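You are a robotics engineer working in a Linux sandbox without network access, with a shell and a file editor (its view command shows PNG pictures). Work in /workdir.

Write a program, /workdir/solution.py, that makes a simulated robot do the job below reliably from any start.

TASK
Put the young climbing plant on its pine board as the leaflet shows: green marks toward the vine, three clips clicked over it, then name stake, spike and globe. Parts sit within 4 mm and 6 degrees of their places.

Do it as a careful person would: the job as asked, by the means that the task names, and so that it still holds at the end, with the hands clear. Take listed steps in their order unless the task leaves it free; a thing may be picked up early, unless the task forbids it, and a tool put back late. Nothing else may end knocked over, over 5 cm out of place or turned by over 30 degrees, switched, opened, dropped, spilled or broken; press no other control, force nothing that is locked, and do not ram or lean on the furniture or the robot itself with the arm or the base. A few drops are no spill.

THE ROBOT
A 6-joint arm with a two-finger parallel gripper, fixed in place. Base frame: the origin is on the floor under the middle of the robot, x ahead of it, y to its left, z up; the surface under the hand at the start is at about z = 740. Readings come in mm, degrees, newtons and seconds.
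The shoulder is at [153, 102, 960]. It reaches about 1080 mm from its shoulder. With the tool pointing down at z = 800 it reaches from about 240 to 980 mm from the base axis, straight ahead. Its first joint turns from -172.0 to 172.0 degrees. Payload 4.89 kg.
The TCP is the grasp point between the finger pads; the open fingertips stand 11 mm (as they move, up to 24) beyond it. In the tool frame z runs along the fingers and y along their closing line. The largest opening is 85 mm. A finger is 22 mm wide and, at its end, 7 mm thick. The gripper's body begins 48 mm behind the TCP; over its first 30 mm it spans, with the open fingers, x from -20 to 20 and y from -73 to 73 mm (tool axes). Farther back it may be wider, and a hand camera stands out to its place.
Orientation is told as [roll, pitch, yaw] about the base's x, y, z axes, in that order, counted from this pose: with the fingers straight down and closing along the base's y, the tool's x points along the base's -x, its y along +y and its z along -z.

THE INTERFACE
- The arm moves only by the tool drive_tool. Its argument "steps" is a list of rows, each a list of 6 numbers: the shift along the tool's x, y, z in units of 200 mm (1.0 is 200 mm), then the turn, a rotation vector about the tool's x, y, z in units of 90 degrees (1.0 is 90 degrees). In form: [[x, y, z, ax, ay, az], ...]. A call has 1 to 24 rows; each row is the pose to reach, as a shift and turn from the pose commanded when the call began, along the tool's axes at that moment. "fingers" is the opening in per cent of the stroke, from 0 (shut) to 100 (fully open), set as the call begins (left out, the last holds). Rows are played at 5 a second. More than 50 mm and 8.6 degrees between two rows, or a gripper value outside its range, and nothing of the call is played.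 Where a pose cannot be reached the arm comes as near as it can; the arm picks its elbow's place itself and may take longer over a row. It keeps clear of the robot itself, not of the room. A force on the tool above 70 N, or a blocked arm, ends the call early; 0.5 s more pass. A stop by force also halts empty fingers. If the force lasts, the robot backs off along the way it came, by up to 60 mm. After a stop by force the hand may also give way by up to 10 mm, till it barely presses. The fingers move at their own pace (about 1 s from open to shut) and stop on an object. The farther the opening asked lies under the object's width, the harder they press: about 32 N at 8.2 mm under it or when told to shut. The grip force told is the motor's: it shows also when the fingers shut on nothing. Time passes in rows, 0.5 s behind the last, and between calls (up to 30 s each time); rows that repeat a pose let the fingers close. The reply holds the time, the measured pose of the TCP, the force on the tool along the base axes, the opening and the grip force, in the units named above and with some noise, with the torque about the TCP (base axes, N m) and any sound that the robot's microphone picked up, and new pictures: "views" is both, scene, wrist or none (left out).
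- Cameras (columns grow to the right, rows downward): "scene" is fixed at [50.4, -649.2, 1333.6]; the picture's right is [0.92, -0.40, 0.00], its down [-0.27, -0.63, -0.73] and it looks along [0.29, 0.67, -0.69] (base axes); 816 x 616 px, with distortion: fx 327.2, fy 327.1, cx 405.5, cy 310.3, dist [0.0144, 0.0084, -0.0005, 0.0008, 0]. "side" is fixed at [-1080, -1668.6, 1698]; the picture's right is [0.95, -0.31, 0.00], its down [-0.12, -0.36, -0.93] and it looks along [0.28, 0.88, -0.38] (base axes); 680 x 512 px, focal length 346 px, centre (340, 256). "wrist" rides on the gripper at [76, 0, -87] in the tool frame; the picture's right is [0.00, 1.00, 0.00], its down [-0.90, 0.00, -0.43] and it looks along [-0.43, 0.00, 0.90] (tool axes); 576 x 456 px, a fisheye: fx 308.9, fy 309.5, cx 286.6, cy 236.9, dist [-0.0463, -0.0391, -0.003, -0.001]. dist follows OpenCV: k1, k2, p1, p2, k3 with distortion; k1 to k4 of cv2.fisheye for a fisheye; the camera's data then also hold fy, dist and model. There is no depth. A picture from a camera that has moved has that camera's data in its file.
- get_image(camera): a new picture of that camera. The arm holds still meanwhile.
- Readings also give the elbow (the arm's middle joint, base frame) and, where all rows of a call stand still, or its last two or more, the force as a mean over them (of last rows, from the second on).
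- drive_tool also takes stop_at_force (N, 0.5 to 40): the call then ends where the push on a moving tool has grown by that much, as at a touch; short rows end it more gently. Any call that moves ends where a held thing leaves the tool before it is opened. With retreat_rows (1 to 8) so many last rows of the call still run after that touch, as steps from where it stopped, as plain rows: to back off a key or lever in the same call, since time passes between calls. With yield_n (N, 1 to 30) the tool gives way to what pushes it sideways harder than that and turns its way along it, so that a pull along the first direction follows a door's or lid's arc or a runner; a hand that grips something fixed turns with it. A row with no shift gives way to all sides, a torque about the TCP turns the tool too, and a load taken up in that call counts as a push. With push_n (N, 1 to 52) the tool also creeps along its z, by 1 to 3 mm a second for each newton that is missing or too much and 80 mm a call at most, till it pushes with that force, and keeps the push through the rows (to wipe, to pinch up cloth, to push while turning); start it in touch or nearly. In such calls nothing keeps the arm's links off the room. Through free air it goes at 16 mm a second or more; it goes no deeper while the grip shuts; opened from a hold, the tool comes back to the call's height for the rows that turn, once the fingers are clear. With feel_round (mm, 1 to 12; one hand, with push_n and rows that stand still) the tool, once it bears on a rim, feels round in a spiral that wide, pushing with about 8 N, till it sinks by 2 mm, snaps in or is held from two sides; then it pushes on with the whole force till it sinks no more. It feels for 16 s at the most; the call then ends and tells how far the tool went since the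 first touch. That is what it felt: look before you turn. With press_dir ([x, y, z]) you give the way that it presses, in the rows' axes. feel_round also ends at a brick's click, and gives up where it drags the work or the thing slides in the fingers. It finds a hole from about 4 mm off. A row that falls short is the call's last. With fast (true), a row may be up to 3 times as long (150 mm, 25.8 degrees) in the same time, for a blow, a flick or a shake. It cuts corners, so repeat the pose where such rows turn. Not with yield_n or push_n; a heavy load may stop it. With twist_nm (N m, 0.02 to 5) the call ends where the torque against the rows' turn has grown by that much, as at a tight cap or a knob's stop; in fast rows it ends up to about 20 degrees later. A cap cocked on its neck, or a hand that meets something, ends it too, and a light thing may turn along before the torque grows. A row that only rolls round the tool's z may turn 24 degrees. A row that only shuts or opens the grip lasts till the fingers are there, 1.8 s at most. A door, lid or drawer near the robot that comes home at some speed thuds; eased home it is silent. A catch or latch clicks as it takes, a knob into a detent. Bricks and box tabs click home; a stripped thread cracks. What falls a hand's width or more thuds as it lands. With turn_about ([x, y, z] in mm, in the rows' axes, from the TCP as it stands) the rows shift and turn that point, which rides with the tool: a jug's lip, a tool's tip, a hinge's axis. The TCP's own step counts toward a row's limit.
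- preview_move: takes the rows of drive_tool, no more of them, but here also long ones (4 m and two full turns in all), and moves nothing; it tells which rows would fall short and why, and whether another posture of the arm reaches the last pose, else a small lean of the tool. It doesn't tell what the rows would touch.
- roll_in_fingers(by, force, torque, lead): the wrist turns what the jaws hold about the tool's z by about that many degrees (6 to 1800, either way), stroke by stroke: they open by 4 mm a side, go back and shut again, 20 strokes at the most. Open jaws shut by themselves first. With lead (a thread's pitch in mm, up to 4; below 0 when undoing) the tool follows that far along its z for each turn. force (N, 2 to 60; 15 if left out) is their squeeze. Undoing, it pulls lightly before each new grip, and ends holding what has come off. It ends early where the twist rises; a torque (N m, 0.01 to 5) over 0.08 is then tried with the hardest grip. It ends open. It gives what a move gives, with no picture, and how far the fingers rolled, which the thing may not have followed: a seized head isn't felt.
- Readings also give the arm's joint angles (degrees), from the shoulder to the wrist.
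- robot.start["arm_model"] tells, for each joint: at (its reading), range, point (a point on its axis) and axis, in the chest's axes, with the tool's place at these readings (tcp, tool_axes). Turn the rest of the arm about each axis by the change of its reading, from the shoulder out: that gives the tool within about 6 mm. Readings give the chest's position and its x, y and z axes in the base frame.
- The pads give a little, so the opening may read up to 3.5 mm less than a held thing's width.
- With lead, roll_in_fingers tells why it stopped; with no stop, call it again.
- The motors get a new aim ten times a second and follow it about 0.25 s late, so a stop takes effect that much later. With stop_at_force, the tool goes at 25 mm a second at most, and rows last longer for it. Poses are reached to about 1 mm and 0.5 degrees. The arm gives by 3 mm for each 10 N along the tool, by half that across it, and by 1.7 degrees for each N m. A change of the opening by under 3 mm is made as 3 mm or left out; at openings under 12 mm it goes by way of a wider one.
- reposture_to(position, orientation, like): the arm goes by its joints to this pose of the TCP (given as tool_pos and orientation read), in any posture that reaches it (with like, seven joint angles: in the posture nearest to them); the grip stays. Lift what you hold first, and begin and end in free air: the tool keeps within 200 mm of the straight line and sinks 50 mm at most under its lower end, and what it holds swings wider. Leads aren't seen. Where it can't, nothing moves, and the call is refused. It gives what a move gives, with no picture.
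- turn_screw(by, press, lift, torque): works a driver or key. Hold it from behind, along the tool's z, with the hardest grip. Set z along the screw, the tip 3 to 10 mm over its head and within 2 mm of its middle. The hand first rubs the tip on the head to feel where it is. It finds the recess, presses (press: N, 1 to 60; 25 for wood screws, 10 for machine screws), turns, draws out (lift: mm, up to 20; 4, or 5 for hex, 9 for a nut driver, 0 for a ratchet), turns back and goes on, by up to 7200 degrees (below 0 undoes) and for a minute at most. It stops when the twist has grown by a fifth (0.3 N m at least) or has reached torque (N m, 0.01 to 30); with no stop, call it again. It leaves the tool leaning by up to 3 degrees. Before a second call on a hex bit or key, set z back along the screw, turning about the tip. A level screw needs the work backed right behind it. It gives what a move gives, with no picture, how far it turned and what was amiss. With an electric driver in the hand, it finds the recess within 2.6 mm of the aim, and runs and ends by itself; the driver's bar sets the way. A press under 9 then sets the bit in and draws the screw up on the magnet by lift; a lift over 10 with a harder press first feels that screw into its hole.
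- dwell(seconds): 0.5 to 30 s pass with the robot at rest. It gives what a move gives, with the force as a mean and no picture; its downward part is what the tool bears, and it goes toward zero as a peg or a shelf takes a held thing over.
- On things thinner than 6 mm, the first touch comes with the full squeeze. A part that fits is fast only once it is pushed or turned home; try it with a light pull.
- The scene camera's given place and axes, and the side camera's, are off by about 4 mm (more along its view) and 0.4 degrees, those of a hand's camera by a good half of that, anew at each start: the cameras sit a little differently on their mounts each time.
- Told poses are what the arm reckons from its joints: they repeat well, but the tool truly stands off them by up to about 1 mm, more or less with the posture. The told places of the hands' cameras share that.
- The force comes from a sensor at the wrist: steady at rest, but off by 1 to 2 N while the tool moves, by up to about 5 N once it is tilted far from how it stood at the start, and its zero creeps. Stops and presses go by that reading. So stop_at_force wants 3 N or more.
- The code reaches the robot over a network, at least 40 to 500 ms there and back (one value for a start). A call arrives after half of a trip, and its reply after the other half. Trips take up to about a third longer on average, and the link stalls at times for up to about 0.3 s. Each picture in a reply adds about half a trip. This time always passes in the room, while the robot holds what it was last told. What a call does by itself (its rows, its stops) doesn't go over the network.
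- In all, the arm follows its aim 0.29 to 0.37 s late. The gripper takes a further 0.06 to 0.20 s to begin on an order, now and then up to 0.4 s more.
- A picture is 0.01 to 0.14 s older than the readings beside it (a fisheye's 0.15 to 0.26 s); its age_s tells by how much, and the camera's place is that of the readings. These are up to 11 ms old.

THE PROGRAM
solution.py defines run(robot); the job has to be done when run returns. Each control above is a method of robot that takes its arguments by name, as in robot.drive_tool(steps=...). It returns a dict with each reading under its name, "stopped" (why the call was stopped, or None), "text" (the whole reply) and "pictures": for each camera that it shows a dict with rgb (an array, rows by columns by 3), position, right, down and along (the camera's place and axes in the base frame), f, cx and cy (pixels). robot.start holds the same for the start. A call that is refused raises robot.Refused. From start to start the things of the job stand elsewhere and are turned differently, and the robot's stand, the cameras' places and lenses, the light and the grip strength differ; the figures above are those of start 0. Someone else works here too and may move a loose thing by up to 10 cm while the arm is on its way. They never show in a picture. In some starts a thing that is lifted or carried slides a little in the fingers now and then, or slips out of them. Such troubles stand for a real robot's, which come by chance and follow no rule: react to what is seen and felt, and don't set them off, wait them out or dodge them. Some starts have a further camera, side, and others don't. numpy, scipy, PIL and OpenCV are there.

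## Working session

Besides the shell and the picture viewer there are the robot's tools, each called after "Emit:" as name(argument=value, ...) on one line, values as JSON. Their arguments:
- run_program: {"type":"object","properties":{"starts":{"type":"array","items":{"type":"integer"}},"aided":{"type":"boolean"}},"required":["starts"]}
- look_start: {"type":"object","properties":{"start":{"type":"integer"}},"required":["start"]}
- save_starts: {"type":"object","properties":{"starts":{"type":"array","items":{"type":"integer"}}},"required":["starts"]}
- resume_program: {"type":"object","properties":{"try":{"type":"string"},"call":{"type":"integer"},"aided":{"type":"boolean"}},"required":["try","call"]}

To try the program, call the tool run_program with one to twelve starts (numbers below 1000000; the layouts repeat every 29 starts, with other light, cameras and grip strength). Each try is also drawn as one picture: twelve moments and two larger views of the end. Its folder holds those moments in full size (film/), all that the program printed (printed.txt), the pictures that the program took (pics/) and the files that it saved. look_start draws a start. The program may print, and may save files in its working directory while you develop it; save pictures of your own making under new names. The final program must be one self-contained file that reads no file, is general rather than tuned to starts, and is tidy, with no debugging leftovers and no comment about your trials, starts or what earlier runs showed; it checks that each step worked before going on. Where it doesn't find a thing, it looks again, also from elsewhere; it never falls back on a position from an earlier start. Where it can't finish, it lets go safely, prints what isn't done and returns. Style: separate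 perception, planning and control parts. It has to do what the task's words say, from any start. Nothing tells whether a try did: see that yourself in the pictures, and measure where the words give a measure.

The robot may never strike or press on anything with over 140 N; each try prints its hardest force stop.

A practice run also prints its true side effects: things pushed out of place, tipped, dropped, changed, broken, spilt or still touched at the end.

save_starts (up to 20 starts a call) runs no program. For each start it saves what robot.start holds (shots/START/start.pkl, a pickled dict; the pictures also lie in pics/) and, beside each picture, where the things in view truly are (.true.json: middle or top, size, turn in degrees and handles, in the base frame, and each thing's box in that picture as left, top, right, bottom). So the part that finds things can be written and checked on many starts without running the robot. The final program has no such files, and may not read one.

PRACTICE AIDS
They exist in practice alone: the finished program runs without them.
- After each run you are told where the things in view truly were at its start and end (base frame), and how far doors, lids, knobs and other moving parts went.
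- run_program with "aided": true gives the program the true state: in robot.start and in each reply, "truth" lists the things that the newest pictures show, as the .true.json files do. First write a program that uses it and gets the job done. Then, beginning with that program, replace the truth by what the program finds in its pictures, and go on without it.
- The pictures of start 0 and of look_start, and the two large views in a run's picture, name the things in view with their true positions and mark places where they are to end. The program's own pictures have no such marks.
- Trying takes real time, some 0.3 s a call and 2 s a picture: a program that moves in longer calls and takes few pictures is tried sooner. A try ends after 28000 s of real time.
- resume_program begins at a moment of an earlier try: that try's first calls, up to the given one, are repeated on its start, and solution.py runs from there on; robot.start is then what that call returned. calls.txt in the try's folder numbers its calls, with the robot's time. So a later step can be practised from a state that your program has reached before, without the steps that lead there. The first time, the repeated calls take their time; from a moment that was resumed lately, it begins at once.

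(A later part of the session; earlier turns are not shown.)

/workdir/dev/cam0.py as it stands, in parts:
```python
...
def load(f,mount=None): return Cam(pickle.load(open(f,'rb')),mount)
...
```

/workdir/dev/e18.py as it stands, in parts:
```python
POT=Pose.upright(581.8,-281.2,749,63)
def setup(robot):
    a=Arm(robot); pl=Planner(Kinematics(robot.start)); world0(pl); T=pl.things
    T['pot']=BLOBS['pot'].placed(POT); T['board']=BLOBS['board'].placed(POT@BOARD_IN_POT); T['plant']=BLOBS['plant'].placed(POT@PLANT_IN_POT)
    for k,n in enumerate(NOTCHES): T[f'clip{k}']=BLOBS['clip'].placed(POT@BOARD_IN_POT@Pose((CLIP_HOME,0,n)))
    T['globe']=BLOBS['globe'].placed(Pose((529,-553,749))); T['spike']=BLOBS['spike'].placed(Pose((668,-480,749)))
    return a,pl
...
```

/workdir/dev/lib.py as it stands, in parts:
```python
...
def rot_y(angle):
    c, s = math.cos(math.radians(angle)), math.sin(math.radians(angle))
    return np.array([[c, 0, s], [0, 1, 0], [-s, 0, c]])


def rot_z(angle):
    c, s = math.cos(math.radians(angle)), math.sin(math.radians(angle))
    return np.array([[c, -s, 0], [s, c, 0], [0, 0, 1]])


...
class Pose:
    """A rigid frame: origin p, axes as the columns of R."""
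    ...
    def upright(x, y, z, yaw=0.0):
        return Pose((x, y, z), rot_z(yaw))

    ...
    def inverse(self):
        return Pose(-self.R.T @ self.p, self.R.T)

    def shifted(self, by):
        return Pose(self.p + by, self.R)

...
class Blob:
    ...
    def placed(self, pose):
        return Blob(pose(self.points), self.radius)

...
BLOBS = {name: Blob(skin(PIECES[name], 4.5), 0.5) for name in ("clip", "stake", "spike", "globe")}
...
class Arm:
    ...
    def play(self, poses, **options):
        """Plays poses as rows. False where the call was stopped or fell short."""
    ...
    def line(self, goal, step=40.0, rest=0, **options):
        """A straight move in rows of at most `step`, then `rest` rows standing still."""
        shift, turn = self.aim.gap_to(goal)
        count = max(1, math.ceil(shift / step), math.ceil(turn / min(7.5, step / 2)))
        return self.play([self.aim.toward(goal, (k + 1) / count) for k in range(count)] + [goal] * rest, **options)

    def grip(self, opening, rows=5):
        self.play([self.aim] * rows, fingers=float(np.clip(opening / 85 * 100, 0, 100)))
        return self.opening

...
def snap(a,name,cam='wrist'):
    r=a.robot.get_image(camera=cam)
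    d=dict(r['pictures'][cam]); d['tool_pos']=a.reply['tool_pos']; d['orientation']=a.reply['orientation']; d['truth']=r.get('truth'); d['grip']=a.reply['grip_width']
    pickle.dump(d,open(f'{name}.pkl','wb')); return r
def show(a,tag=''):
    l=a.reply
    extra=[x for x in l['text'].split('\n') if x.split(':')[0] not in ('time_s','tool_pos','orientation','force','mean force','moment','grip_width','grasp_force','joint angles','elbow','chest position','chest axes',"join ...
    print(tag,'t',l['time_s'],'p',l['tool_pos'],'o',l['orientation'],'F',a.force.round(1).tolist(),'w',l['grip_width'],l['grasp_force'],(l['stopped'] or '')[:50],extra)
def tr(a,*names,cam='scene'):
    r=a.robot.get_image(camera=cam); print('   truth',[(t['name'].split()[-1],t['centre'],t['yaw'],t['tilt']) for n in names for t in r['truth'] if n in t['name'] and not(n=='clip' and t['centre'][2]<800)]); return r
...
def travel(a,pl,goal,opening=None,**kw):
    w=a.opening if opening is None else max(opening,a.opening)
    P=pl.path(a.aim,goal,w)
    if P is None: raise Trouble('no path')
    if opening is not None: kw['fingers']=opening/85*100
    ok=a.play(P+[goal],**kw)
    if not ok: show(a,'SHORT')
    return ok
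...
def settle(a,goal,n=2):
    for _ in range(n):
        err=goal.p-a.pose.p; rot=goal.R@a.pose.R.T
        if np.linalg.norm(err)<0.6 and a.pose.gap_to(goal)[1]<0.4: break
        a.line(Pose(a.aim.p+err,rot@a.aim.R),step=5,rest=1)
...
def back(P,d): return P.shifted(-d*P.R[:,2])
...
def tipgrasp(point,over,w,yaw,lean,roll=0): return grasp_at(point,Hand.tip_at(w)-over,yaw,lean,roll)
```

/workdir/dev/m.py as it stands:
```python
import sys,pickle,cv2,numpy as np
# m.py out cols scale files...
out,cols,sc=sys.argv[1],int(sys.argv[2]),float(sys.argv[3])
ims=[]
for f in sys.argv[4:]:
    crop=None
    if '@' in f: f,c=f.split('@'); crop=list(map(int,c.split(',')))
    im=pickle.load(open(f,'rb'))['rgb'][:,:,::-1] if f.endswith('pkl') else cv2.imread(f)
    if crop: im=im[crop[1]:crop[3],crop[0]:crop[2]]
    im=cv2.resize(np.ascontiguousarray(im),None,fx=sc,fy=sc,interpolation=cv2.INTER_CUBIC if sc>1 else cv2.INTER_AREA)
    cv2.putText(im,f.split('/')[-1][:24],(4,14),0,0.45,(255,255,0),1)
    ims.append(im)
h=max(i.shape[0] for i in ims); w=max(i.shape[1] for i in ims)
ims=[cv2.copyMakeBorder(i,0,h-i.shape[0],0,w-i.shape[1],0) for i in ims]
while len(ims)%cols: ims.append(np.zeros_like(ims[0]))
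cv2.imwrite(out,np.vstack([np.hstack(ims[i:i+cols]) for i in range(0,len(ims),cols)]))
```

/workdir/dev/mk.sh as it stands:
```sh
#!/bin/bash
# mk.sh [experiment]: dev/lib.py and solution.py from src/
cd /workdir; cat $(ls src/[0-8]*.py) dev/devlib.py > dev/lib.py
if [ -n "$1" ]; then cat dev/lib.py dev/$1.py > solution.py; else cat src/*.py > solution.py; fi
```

View /workdir/v/a.png

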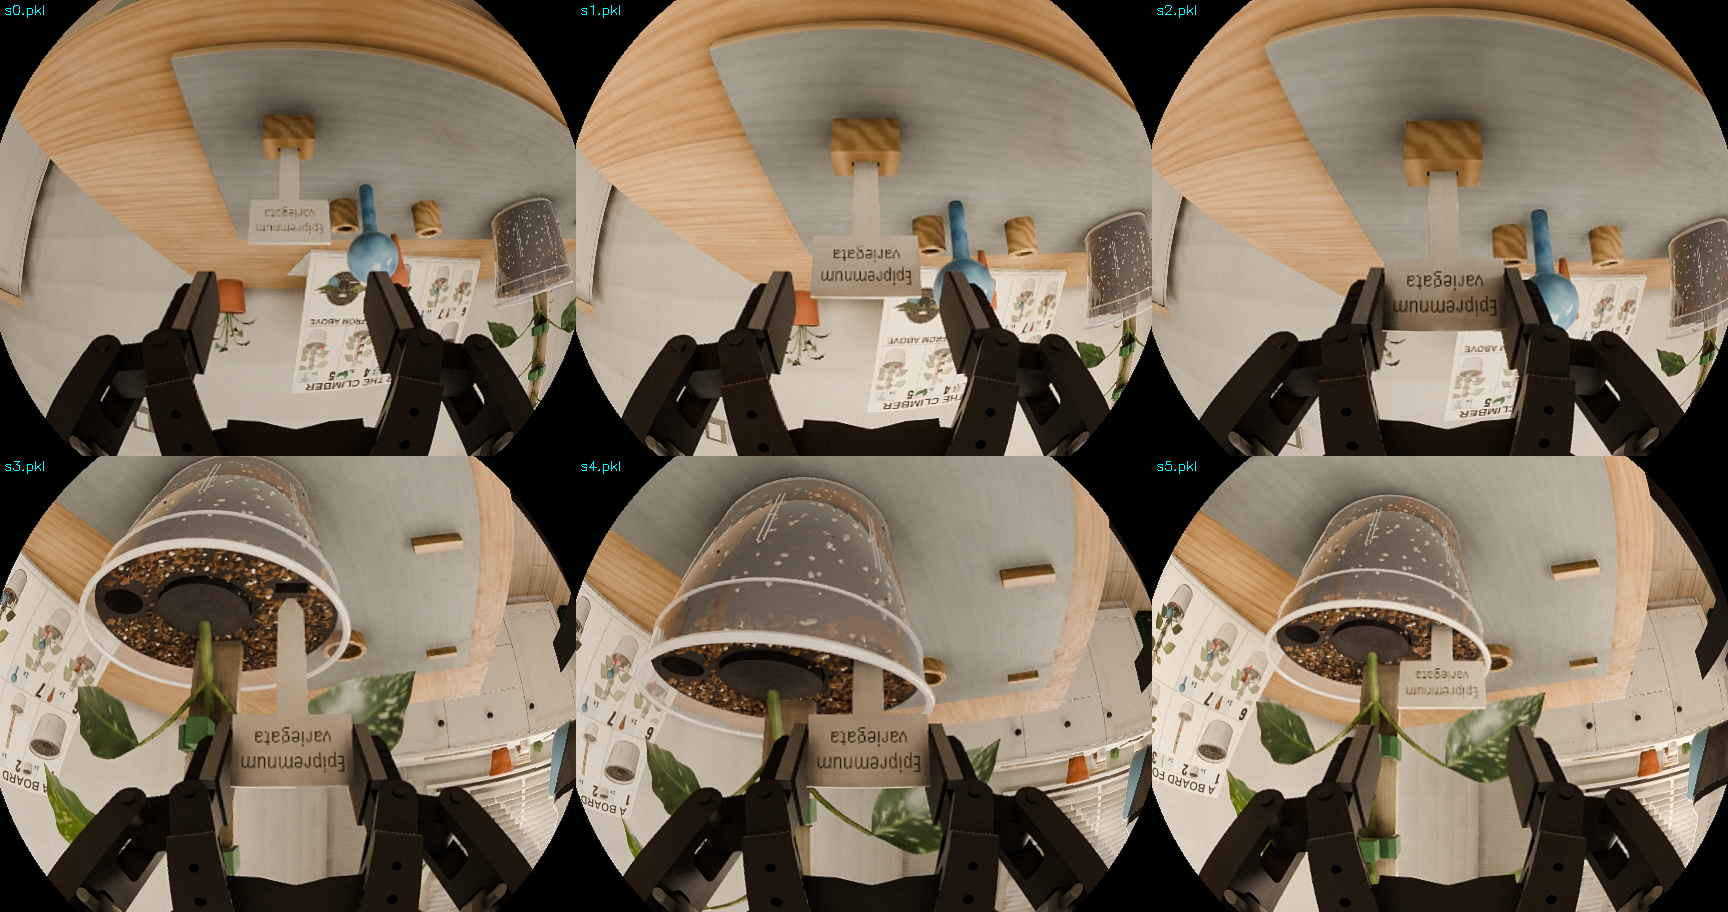

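```bash
cd /workdir && tail -3 runs/026_start0/calls.txt
sed -n 1,7p dev/e18.py > dev/e19.py; cat >> dev/e19.py <<'EOF'
def run(robot):
    a,pl=setup(robot); T=pl.things; T['stake']=BLOBS['stake'].placed(POT@Pose((-30,47,75)))
    S=Pose.upright(668.5,-480,749,10); g=tipgrasp((0,0,72),9,30,0,45)
    travel(a,pl,back(S@g,70),48); a.play([a.aim]); snap(a,'k0'); a.line(back(S@g,20),rest=1); settle(a,a.aim); snap(a,'k1'); a.line(S@g,step=8,rest=1)
    for c in (33,29,25): a.grip(c,5); show(a,f'cmd {c}')
    snap(a,'k2'); tr(a,'spike')
    a.line(a.aim.shifted(Z*50),step=10); show(a); tr(a,'spike'); del T['spike']; pl.load=BLOBS['spike'].placed(g.inverse())
    D=POT@Pose((-29,-47,108.5),rot_z(-20))
    travel(a,pl,(D@g).shifted(D.R@(-35,0,28))); a.line((D@g).shifted(Z*25),rest=1); a.line((D@g).shifted(Z*6),rest=1); settle(a,a.aim); snap(a,'k3'); tr(a,'spike')
    a.line((D@g).shifted(-Z*46),step=4,stop_at_force=4); show(a); snap(a,'k4'); tr(a,'spike','nursery')
    a.grip(38); show(a); tr(a,'spike'); a.line(back(a.aim,60),step=15); snap(a,'k5'); tr(a,'spike','nursery','climb','name'); pl.load=None
    T['spike']=BLOBS['spike'].placed(D.shifted(-Z*54))
    S=Pose.upright(529.5,-553,749,-20); g=tipgrasp((0,0,72),10,48,0,70)
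    travel(a,pl,back(S@g,70),66); a.play([a.aim]); snap(a,'g0'); a.line(back(S@g,30),rest=1); settle(a,a.aim); snap(a,'g1'); a.line(S@g,step=8,rest=1)
    for c in (51,47,44): a.grip(c,5); show(a,f'cmd {c}')
    snap(a,'g2'); tr(a,'globe')
    a.line(a.aim.shifted(Z*50),step=10); show(a); tr(a,'globe'); del T['globe']; pl.load=BLOBS['globe'].placed(g.inverse())
    travel(a,pl,(D@g).shifted(D.R@(-45,0,35))); a.play([a.aim]); snap(a,'g3'); tr(a,'globe','spike')
EOF
dev/mk.sh e19 && python3 dev/fake.py 0 2>&1 | tail -4
```

```text
230 487.9 s drive_tool
231 488.1 s get_image
232 488.3 s get_image
 t 47.8 p [519.5, -549.4, 874.9] o [-0.0, -70.0, -20.0] F [0.0, 0.0, 0.0] w 44.00000000000001 0.1  ['']
   truth []
   truth []
end 52.6
```

Emit:
resume_program(try="runs/026_start0", call=232, aided=true)

```text
start 0: the program ran to its end; ended at 548 s after 44 calls; force stops 0; side effects: cl globe is still touched; picture: runs/027_start0/film.png
truly, at the start (base frame, mm): filled nursery pot middle [581.0, -280.0, 811.0], turned -91.0 degrees; notched pine board middle [431.0, -66.0, 767.0], turned -1.0 degrees; young climbing plant middle [580.0, -30.0, 918.0], turned -91.0 degrees; white name stake middle [435.0, -627.0, 797.0], turned -91.0 degrees; clay watering spike middle [668.0, -480.0, 788.0], turned 149.0 degrees; blue watering globe middle [529.0, -553.0, 797.0], turned -31.0 degrees; green vine clip middle [478.0, -397.0, 756.0], turned -158.0 degrees; green vine clip middle [482.0, -483.0, 756.0], turned -44.0 degrees; green vine clip middle [366.0, -449.0, 754.0], turned -92.0 degrees; staking kit board middle [536.0, -279.0, 761.0], turned -91.0 degrees; staking leaflet middle [905.0, -414.0, 873.0], turned -104.0 degrees
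truly, at the end (base frame, mm): filled nursery pot middle [582.0, -280.0, 811.0], turned -27.0 degrees; notched pine board middle [595.0, -254.0, 979.0], turned -27.0 degrees; young climbing plant middle [580.0, -287.0, 980.0], turned -27.0 degrees; white name stake middle [526.0, -290.0, 868.0], turned -27.0 degrees; clay watering spike middle [611.0, -327.0, 843.0], turned -174.0 degrees; blue watering globe middle [577.0, -359.0, 940.0], turned 32.0 degrees; green vine clip middle [589.0, -266.0, 994.0], turned -27.0 degrees; green vine clip middle [589.0, -266.0, 924.0], turned -27.0 degrees; green vine clip middle [589.0, -266.0, 1064.0], turned -27.0 degrees; staking kit board middle [536.0, -279.0, 761.0], turned -91.0 degrees; staking leaflet middle [905.0, -414.0, 873.0], turned -104.0 degrees
truly, parts that move: mailer right inner wall turns from 90 (shut) to 0 (open) degrees: 0 at the start, 0 to 0 on the way, 0 at the end; mailer right front ear turns from 90 (shut) to 0 (open) degrees: -0 at the start, -0 to -0 on the way, -0 at the end; mailer right outer wall turns from 90 (shut) to 0 (open) degrees: -0 at the start, -0 to -0 on the way, -0 at the end
cmd 33 t 498.8 p [658.1, -481.9, 830.9] o [0.1, -45.1, 9.7] F [-1.0, -3.9, -2.5] w 32.9 0.1  []
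cmd 29 t 500.6 p [658.1, -481.9, 830.9] o [0.1, -45.1, 9.7] F [-0.9, -4.0, -2.5] w 29.2 0.6  []
cmd 25 t 502.6 p [658.1, -481.9, 830.9] o [0.1, -45.1, 9.7] F [-1.0, -3.9, -2.4] w 29.2 14.6  []
   truth [('spike', [669.0, -480.0, 788.0], 149.0, 0)]
 t 505.0 p [657.9, -482.5, 880.7] o [0.1, -45.1, 9.7] F [-1.0, -3.9, -3.2] w 29.2 13.9  []
   truth [('spike', [668.0, -481.0, 838.0], 149.0, 0)]
   truth [('spike', [610.0, -329.0, 903.0], -177.0, 0)]
 t 517.1 p [603.3, -336.0, 898.4] o [0.2, -44.9, 42.6] F [-0.6, -4.5, -2.0] w 29.2 13.9 stopped in row 13: the force on the tool changed b []
   truth [('spike', [611.0, -329.0, 855.0], -178.0, 0), ('pot', [582.0, -280.0, 811.0], -27.0, 0)]
 t 519.6 p [603.3, -336.0, 898.4] o [0.2, -44.9, 42.6] F [-0.6, -4.3, -2.5] w 38.4 0.2  []
   truth [('spike', [611.0, -327.0, 843.0], -174.0, 0)]
   truth [('spike', [611.0, -327.0, 843.0], -174.0, 0), ('pot', [582.0, -280.0, 811.0], -27.0, 0), ('plant', [580.0, -287.0, 980.0], -27.0, 0), ('stake', [526.0, -290.0, 868.0], -27.0, 6)]
cmd 51 t 534.0 p [519.4, -549.6, 824.3] o [0.4, -70.0, -20.2] F [-2.5, -3.2, -3.9] w 51.5 0.0  []
cmd 47 t 536.0 p [519.3, -549.6, 824.3] o [0.4, -70.0, -20.2] F [-2.5, -3.2, -3.8] w 47.6 0.6  []
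cmd 44 t 538.2 p [519.3, -549.5, 824.4] o [0.3, -70.0, -20.2] F [-2.6, -3.2, -3.7] w 47.6 9.5  []
   truth [('globe', [530.0, -553.0, 797.0], -31.0, 0)]
 t 540.5 p [519.6, -549.5, 874.2] o [0.4, -70.0, -20.2] F [-1.9, -3.2, -5.2] w 47.6 9.8  []
   truth [('globe', [530.0, -553.0, 847.0], -31.0, 0)]
   truth [('globe', [577.0, -359.0, 940.0], 32.0, 0), ('spike', [611.0, -327.0, 843.0], -174.0, 0)]
```

```bash
cd /workdir && python3 dev/m.py v/a.png 4 0.8 runs/027_start0/k{0,1,2,3,4,5}.pkl runs/027_start0/g{0,1,2,3}.pkl; tail -2 runs/027_start0/calls.txt
```

```text
275 547.6 s get_image
276 547.8 s get_image
```

View /workdir/v/a.png

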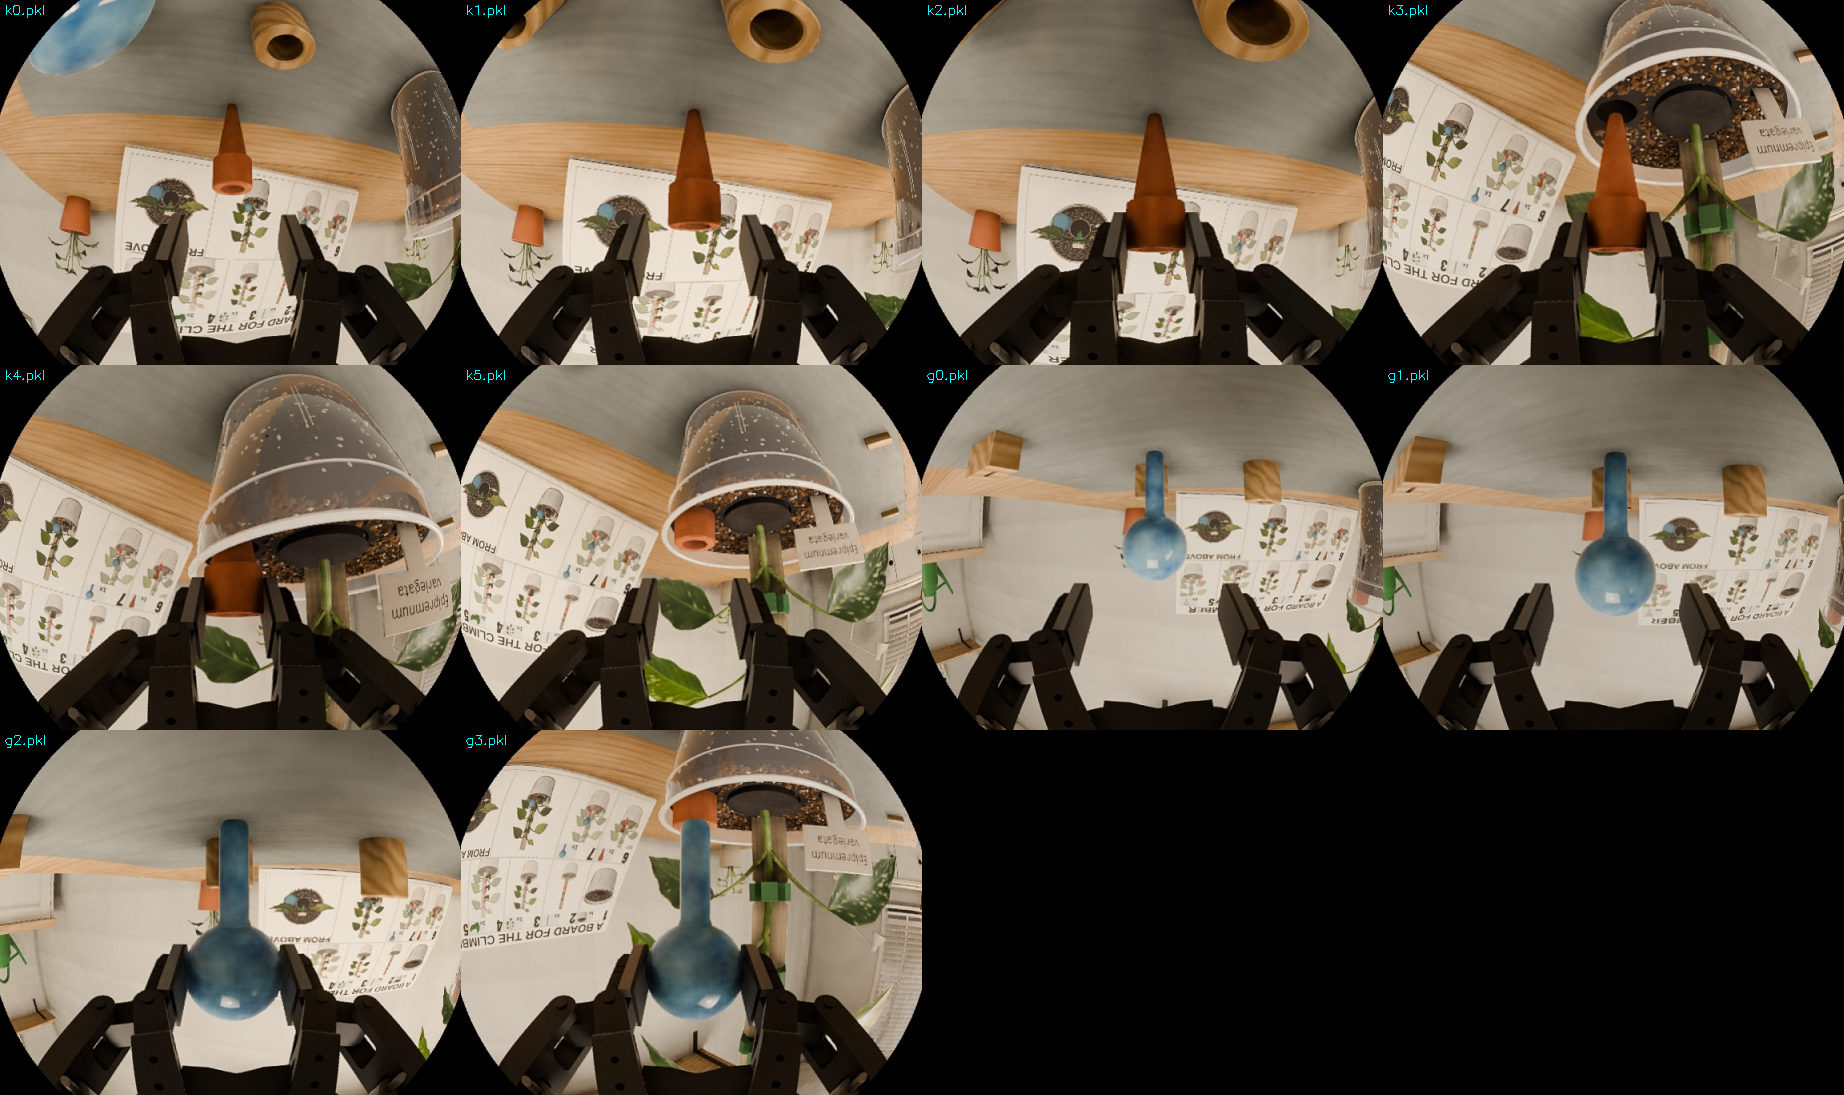

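```bash
cd /workdir
sed -n 1,7p dev/e18.py > dev/e20.py; cat >> dev/e20.py <<'EOF'
def run(robot):
    a,pl=setup(robot); T=pl.things; g=tipgrasp((0,0,72),10,48,0,70)
    D=Pose.upright(611,-327,882,43)
    def at(z,tilt,x=0): return D@Pose((x,0,z),rot_y(-tilt))@g
    a.line(at(8,12,-25)); a.line(at(5,12),step=10,rest=1); settle(a,a.aim); snap(a,'g4'); tr(a,'globe','climb')
    a.line(at(-8,10,1),step=4,stop_at_force=4); show(a); tr(a,'globe','climb')
    a.line(at(-14,0),step=4,stop_at_force=4); show(a); snap(a,'g5'); tr(a,'globe','climb')
    a.line(at(-50,0),step=4,stop_at_force=4); show(a); snap(a,'g6'); tr(a,'globe','climb','spike')
    a.grip(56); tr(a,'globe','spike'); a.line(back(a.aim,60),step=15); snap(a,'g7'); tr(a,'globe','spike','climb','name','pine','clip')
    a.line(back(a.aim,100)); snap(a,'g8')
EOF
dev/mk.sh e20
```

```text
(no output)
```

Emit:
resume_program(try="runs/027_start0", call=276, aided=true)

```text
start 0: the program ran to its end; ended at 567 s after 21 calls; force stops 0; side effects: none; picture: runs/028_start0/film.png
truly, at the start (base frame, mm): filled nursery pot middle [581.0, -280.0, 811.0], turned -91.0 degrees; notched pine board middle [431.0, -66.0, 767.0], turned -1.0 degrees; young climbing plant middle [580.0, -30.0, 918.0], turned -91.0 degrees; white name stake middle [435.0, -627.0, 797.0], turned -91.0 degrees; clay watering spike middle [668.0, -480.0, 788.0], turned 149.0 degrees; blue watering globe middle [529.0, -553.0, 797.0], turned -31.0 degrees; green vine clip middle [478.0, -397.0, 756.0], turned -158.0 degrees; green vine clip middle [482.0, -483.0, 756.0], turned -44.0 degrees; green vine clip middle [366.0, -449.0, 754.0], turned -92.0 degrees; staking kit board middle [536.0, -279.0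, 761.0], turned -91.0 degrees; staking leaflet middle [905.0, -414.0, 873.0], turned -104.0 degrees
truly, at the end (base frame, mm): filled nursery pot middle [582.0, -280.0, 811.0], turned -27.0 degrees; notched pine board middle [595.0, -254.0, 979.0], turned -27.0 degrees; young climbing plant middle [580.0, -287.0, 980.0], turned -27.0 degrees; white name stake middle [526.0, -290.0, 868.0], turned -27.0 degrees; clay watering spike middle [611.0, -326.0, 843.0], turned -174.0 degrees; blue watering globe middle [611.0, -327.0, 892.0], turned 32.0 degrees; green vine clip middle [589.0, -266.0, 994.0], turned -27.0 degrees; green vine clip middle [589.0, -266.0, 924.0], turned -27.0 degrees; green vine clip middle [589.0, -266.0, 1064.0], turned -27.0 degrees; staking kit board middle [536.0, -279.0, 761.0], turned -91.0 degrees; staking leaflet middle [905.0, -414.0, 873.0], turned -104.0 degrees
truly, parts that move: mailer right inner wall turns from 90 (shut) to 0 (open) degrees: 0 at the start, 0 to 0 on the way, 0 at the end; mailer right front ear turns from 90 (shut) to 0 (open) degrees: -0 at the start, -0 to -0 on the way, -0 at the end; mailer right outer wall turns from 90 (shut) to 0 (open) degrees: -0 at the start, -0 to -0 on the way, -0 at the end
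   truth [('globe', [604.0, -333.0, 933.0], 33.0, 12), ('plant', [580.0, -287.0, 980.0], -27.0, 0)]
 t 555.1 p [594.3, -341.9, 947.4] o [0.5, -80.0, 42.6] F [-2.0, -5.5, -6.7] w 47.6 10.1  []
   truth [('globe', [606.0, -331.0, 922.0], 32.0, 10), ('plant', [580.0, -287.0, 980.0], -27.0, 0)]
 t 557.3 p [603.5, -334.3, 944.4] o [0.4, -70.0, 42.7] F [-2.1, -5.3, -6.2] w 47.6 9.8  []
   truth [('globe', [612.0, -327.0, 917.0], 32.0, 0), ('plant', [580.0, -287.0, 980.0], -27.0, 0)]
 t 560.2 p [603.4, -334.4, 919.4] o [0.3, -70.0, 42.8] F [-1.7, -5.5, -3.8] w 47.6 9.8 stopped in row 8: the force on the tool changed by []
   truth [('globe', [612.0, -327.0, 892.0], 32.0, 0), ('plant', [580.0, -287.0, 980.0], -27.0, 0), ('spike', [611.0, -326.0, 843.0], -174.0, 0)]
   truth [('globe', [611.0, -327.0, 892.0], 32.0, 0), ('spike', [611.0, -326.0, 843.0], -174.0, 0)]
   truth [('globe', [611.0, -327.0, 892.0], 32.0, 0), ('spike', [611.0, -326.0, 843.0], -174.0, 0), ('plant', [580.0, -287.0, 980.0], -27.0, 0), ('stake', [526.0, -290.0, 868.0], -27.0, 6), ('board', [595.0, -254.0, 979.0], -27.0, 90), ('clip', [589.0, -266.0, 994.0], -27.0, 90), ('clip', [589.0, -266.0, 924.0], -27.0, 90), ('clip', [589.0, -266.0, 1064.0], -27.0, 90)]
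```

View /workdir/runs/028_start0/film.png

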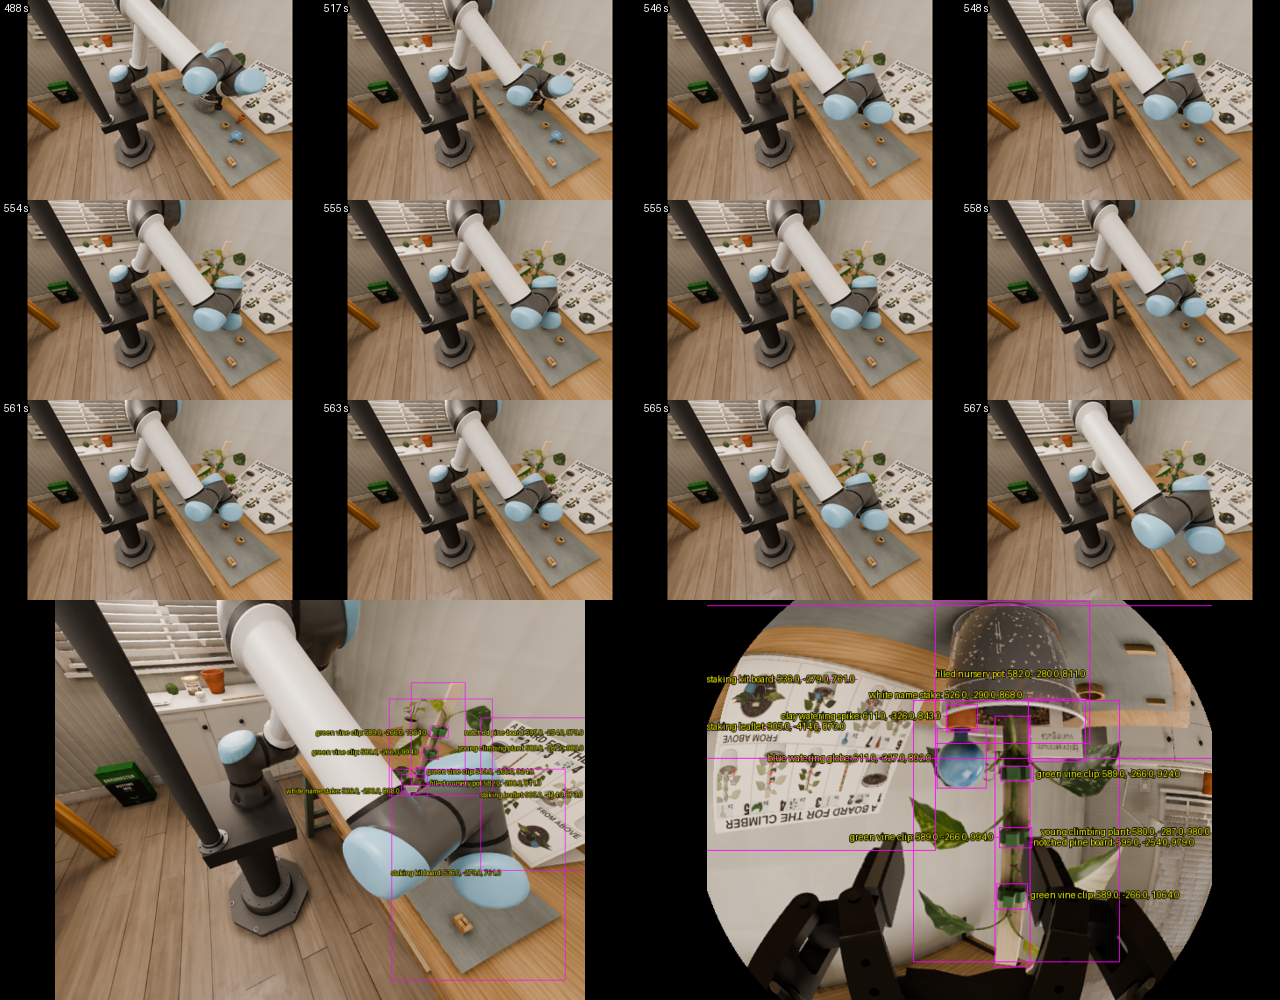

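```bash
cd /workdir
python3 dev/m.py v/a.png 5 0.66 $(for i in 1 2 3 5 7 9 12 13 14 16 17 18 21 22 24 26 28 31 35 38; do echo shots/$i/pics/000_wrist.png; done); python3 - <<'EOF'
import pickle,numpy as np,json
for n in range(0,29):
    s=pickle.load(open(f'/workdir/shots/{n}/start.pkl','rb'))
    T={t['name']:t for c in ('scene','wrist') for t in json.load(open(f'/workdir/shots/{n}/pics/000_{c}.true.json'))['things']}
    b=T['notched pine board']; y=np.radians(b['yaw']); f=np.array([np.cos(y),np.sin(y)]); l=np.array([-f[1],f[0]]); m=np.array(b['centre'][:2])+109*f-210*l
    d=np.array(s['tool_pos'][:2])-m; w=s['pictures']['wrist']
    print(n,s['tool_pos'],s['orientation'],'mat',m.round(),b['yaw'],'rel',round(d@f),round(d@l),w['rgb'].shape,round(w['f']),s['pictures']['scene']['position'],list(s['pictures']))
EOF
```

```text
0 [563.0, -278.1, 1086.0] [0.0, 0.0, 0.0] mat [ 536. -278.] -1.0 rel 27 0 (456, 576, 3) 309 [  50.4 -649.2 1333.6] ['scene', 'wrist', 'side']
1 [565.6, 77.3, 1107.0] [0.0, 0.0, 0.0] mat [704.  50.] 44.0 rel -81 116 (456, 576, 3) 309 [  50.6 -649.1 1494.2] ['scene', 'wrist', 'side']
2 [557.0, 59.1, 1112.6] [-0.1, 0.0, 0.0] mat [659. -58.] 45.0 rel 11 155 (456, 576, 3) 309 [ 220.7 -649.1 1334.3] ['scene', 'wrist', 'side']
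3 [507.7, 382.0, 1052.3] [0.0, 0.0, 0.0] mat [ 717. -102.] 43.0 rel 177 497 (456, 576, 3) 309 [  50.9 -649.3 1333.8] ['scene', 'wrist', 'side']
4 [628.3, -110.7, 1136.1] [0.0, 0.0, 0.0] mat [697. -34.] 47.0 rel -103 -2 (456, 576, 3) 309 [  50.6 -649.  1334.4] ['scene', 'wrist', 'side']
5 [434.2, -346.3, 1108.2] [0.0, 0.0, -0.1] mat [664. -57.] 45.0 rel -366 -42 (456, 576, 3) 309 [  50.9 -499.4 1333.7] ['scene', 'wrist', 'side']
6 [323.2, -332.2, 1118.1] [0.0, 0.0, 0.0] mat [715. -43.] 45.0 rel -481 73 (456, 576, 3) 309 [ 400.2 -499.2 1334. ] ['scene', 'wrist', 'side']
7 [558.8, 45.6, 1127.0] [0.0, 0.0, -0.1] mat [ 687. -119.] 0.0 rel -128 165 (456, 576, 3) 309 [  51.1 -499.8 1334.5] ['scene', 'wrist', 'side']
8 [429.3, 254.2, 1052.7] [0.0, 0.0, 0.1] mat [681. -79.] 47.0 rel 72 411 (456, 576, 3) 309 [ 220.6 -499.1 1334.2] ['scene', 'wrist', 'side']
9 [470.8, 207.1, 1087.8] [-0.1, 0.0, 0.0] mat [690. 284.] 0.0 rel -219 -77 (456, 576, 3) 309 [  51.   649.6 1334.2] ['scene', 'wrist', 'side']
10 [559.8, -26.6, 1043.0] [0.0, 0.1, 0.0] mat [673. -68.] 47.0 rel -47 111 (456, 576, 3) 309 [  50.5 -649.5 1493.3] ['scene', 'wrist', 'side']
11 [557.5, -55.9, 1117.6] [0.0, 0.1, -0.1] mat [730. -59.] 46.0 rel -117 126 (456, 576, 3) 309 [  50.9 -499.2 1334.7] ['scene', 'wrist', 'side']
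12 [285.0, -463.4, 1129.4] [0.0, 0.0, 0.0] mat [ 529. -160.] 0.0 rel -244 -303 (456, 576, 3) 309 [  50.9 -499.7 1334.1] ['scene', 'wrist', 'side']
13 [484.0, -339.9, 1092.4] [0.0, 0.0, 0.1] mat [ 734. -132.] 44.0 rel -324 25 (456, 576, 3) 309 [  50.7 -499.1 1334.4] ['scene', 'wrist', 'side']
14 [450.1, -326.4, 1134.2] [-0.1, 0.0, -0.1] mat [ 529. -260.] 0.0 rel -79 -66 (456, 576, 3) 309 [  50.8 -499.8 1333.6] ['scene', 'wrist', 'side']
15 [500.1, -103.2, 1064.2] [0.0, 0.0, 0.0] mat [629. -22.] 45.0 rel -148 34 (456, 576, 3) 309 [  50.8 -499.2 1334.6] ['scene', 'wrist', 'side']
16 [546.8, 122.6, 1040.1] [0.0, 0.0, 0.0] mat [558. 186.] 47.0 rel -54 -35 (456, 576, 3) 309 [  50.6  499.4 1334. ] ['scene', 'wrist', 'side']
17 [151.6, 537.3, 1049.8] [0.1, 0.0, 0.0] mat [425. 469.] 47.0 rel -137 246 (456, 576, 3) 309 [ 399.6 -649.  1493.8] ['scene', 'wrist', 'side']
18 [512.9, -241.9, 1062.5] [0.0, 0.1, 0.1] mat [ 429. -560.] 0.0 rel 84 318 (456, 576, 3) 309 [  50.9 -500.  1334. ] ['scene', 'wrist', 'side']
19 [417.4, 269.2, 1061.5] [0.0, 0.0, -0.1] mat [670. -66.] 44.0 rel 51 417 (456, 576, 3) 309 [ 400.5 -649.2 1334.1] ['scene', 'wrist', 'side']
20 [545.7, -129.1, 1143.1] [0.0, -0.1, 0.2] mat [ 735. -128.] 45.0 rel -134 133 (456, 576, 3) 309 [ 220.4 -649.1 1333.7] ['scene', 'wrist', 'side']
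21 [543.8, -153.0, 1069.3] [0.0, 0.0, 0.0] mat [ 796. -116.] 45.0 rel -204 152 (456, 576, 3) 309 [ 220.5 -649.2 1333.7] ['scene', 'wrist', 'side']
22 [348.9, -355.7, 1122.6] [0.0, 0.0, 0.0] mat [533. -66.] 1.0 rel -189 -286 (456, 576, 3) 309 [  50.6 -649.3 1334. ] ['scene', 'wrist', 'side']
23 [312.2, -386.0, 1113.0] [0.1, 0.1, 0.0] mat [700. -22.] 45.0 rel -531 17 (456, 576, 3) 309 [ 399.9 -649.  1493.7] ['scene', 'wrist', 'side']
24 [351.4, -250.4, 1073.4] [0.1, -0.1, 0.0] mat [661. -70.] 47.0 rel -343 103 (456, 576, 3) 309 [ 220.5 -649.1 1334.3] ['scene', 'wrist', 'side']
25 [559.7, -10.9, 1147.0] [-0.1, 0.1, 0.0] mat [683. -67.] 44.0 rel -50 126 (456, 576, 3) 309 [ 220.8 -649.2 1334.3] ['scene', 'wrist', 'side']
26 [556.0, -71.4, 1041.2] [0.0, 0.0, 0.0] mat [ 531. -164.] 2.0 rel 28 92 (456, 576, 3) 309 [  50.6 -649.3 1334.1] ['scene', 'wrist', 'side']
27 [510.3, 110.7, 1052.0] [0.0, 0.0, -0.1] mat [722. -48.] 45.0 rel -37 262 (456, 576, 3) 309 [ 220.5 -499.2 1334.1] ['scene', 'wrist', 'side']
28 [259.3, 365.6, 1124.3] [0.0, 0.0, 0.0] mat [558. 191.] 45.0 rel -87 335 (456, 576, 3) 309 [ 400.1 -649.  1494.2] ['scene', 'wrist', 'side']
```

View /workdir/v/a.png

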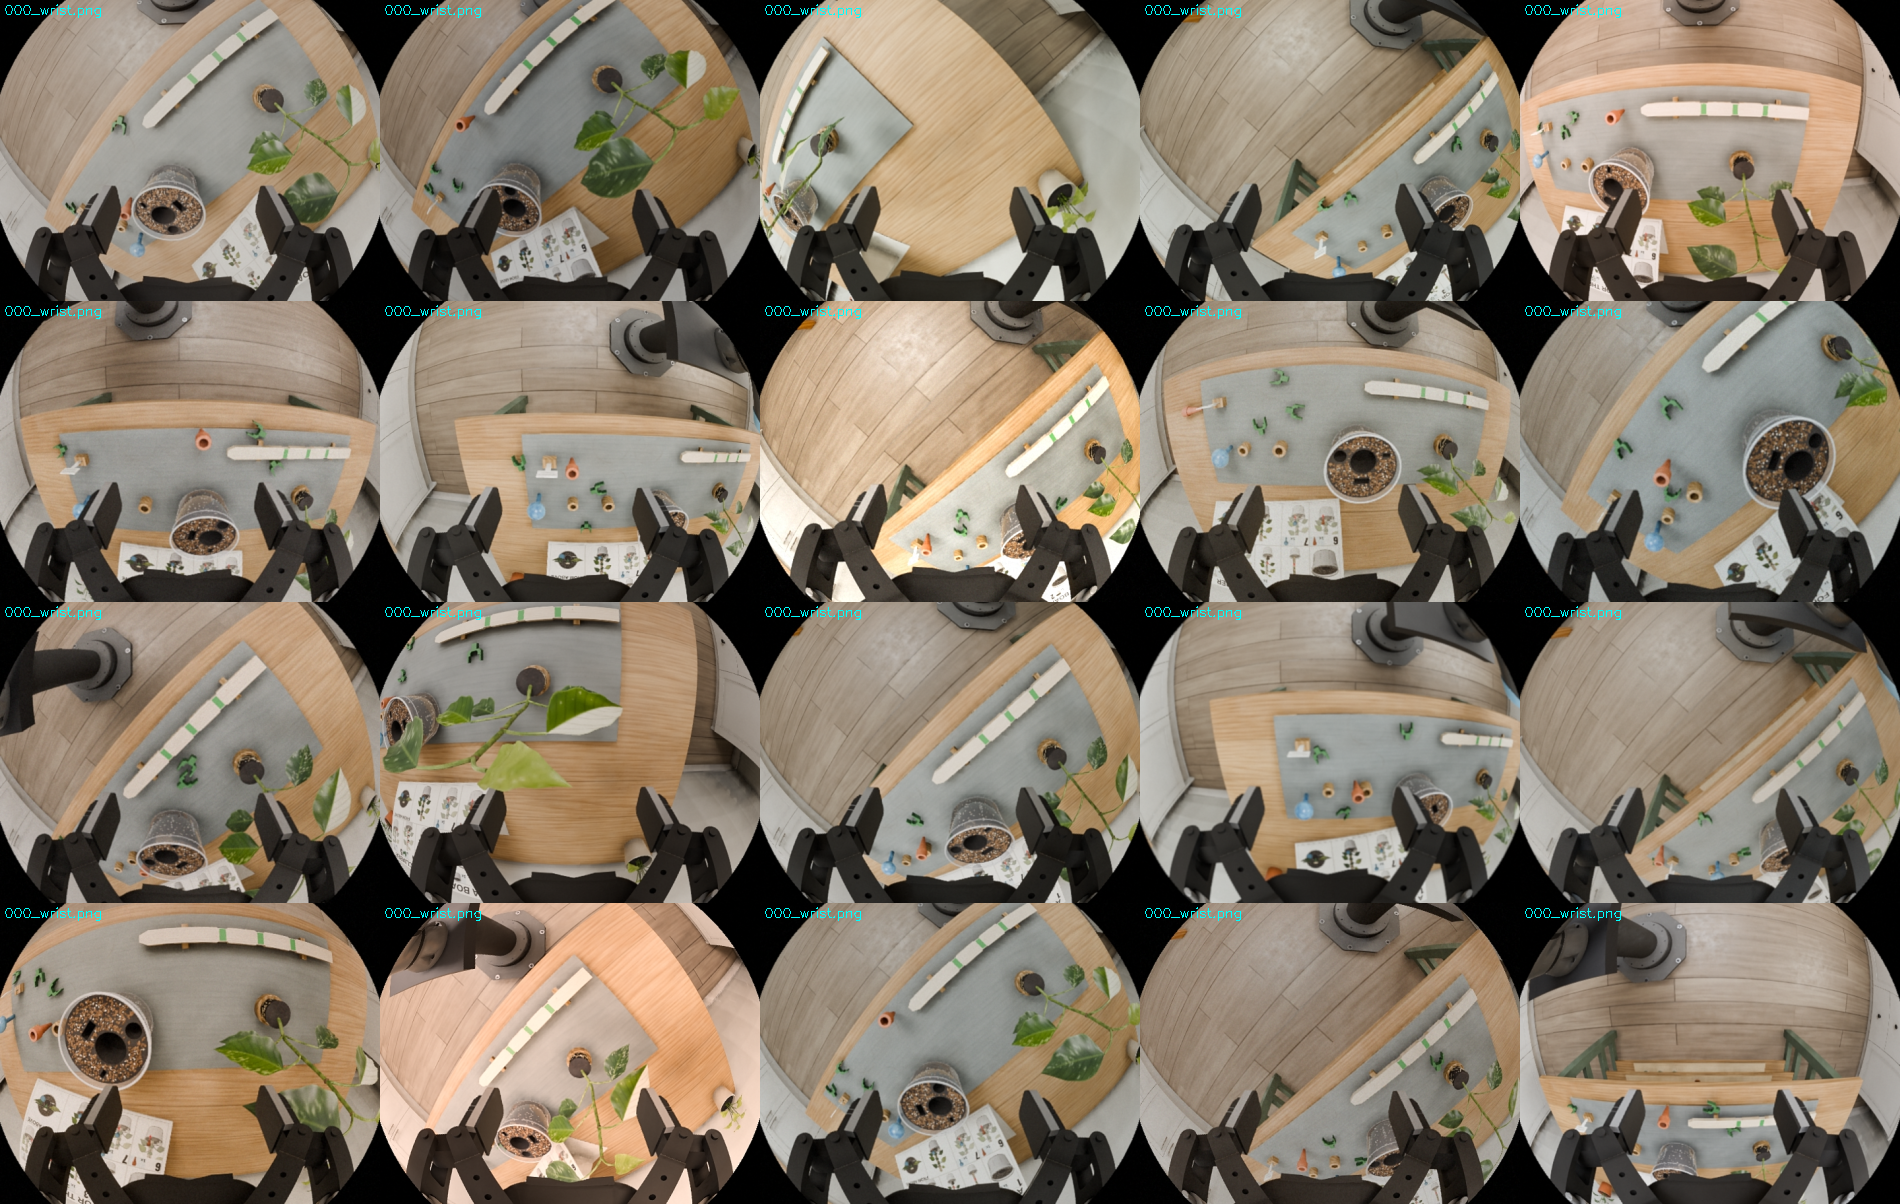

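```bash
cd /workdir && python3 dev/m.py v/a.png 3 0.95 $(for i in 0 6 23 17 9 16; do echo shots/$i/pics/000_side.png; done); python3 dev/m.py v/b.png 3 0.75 $(for i in 0 6 23 17 9 16; do echo shots/$i/pics/000_scene.png; done)
```

```text
(no output)
```

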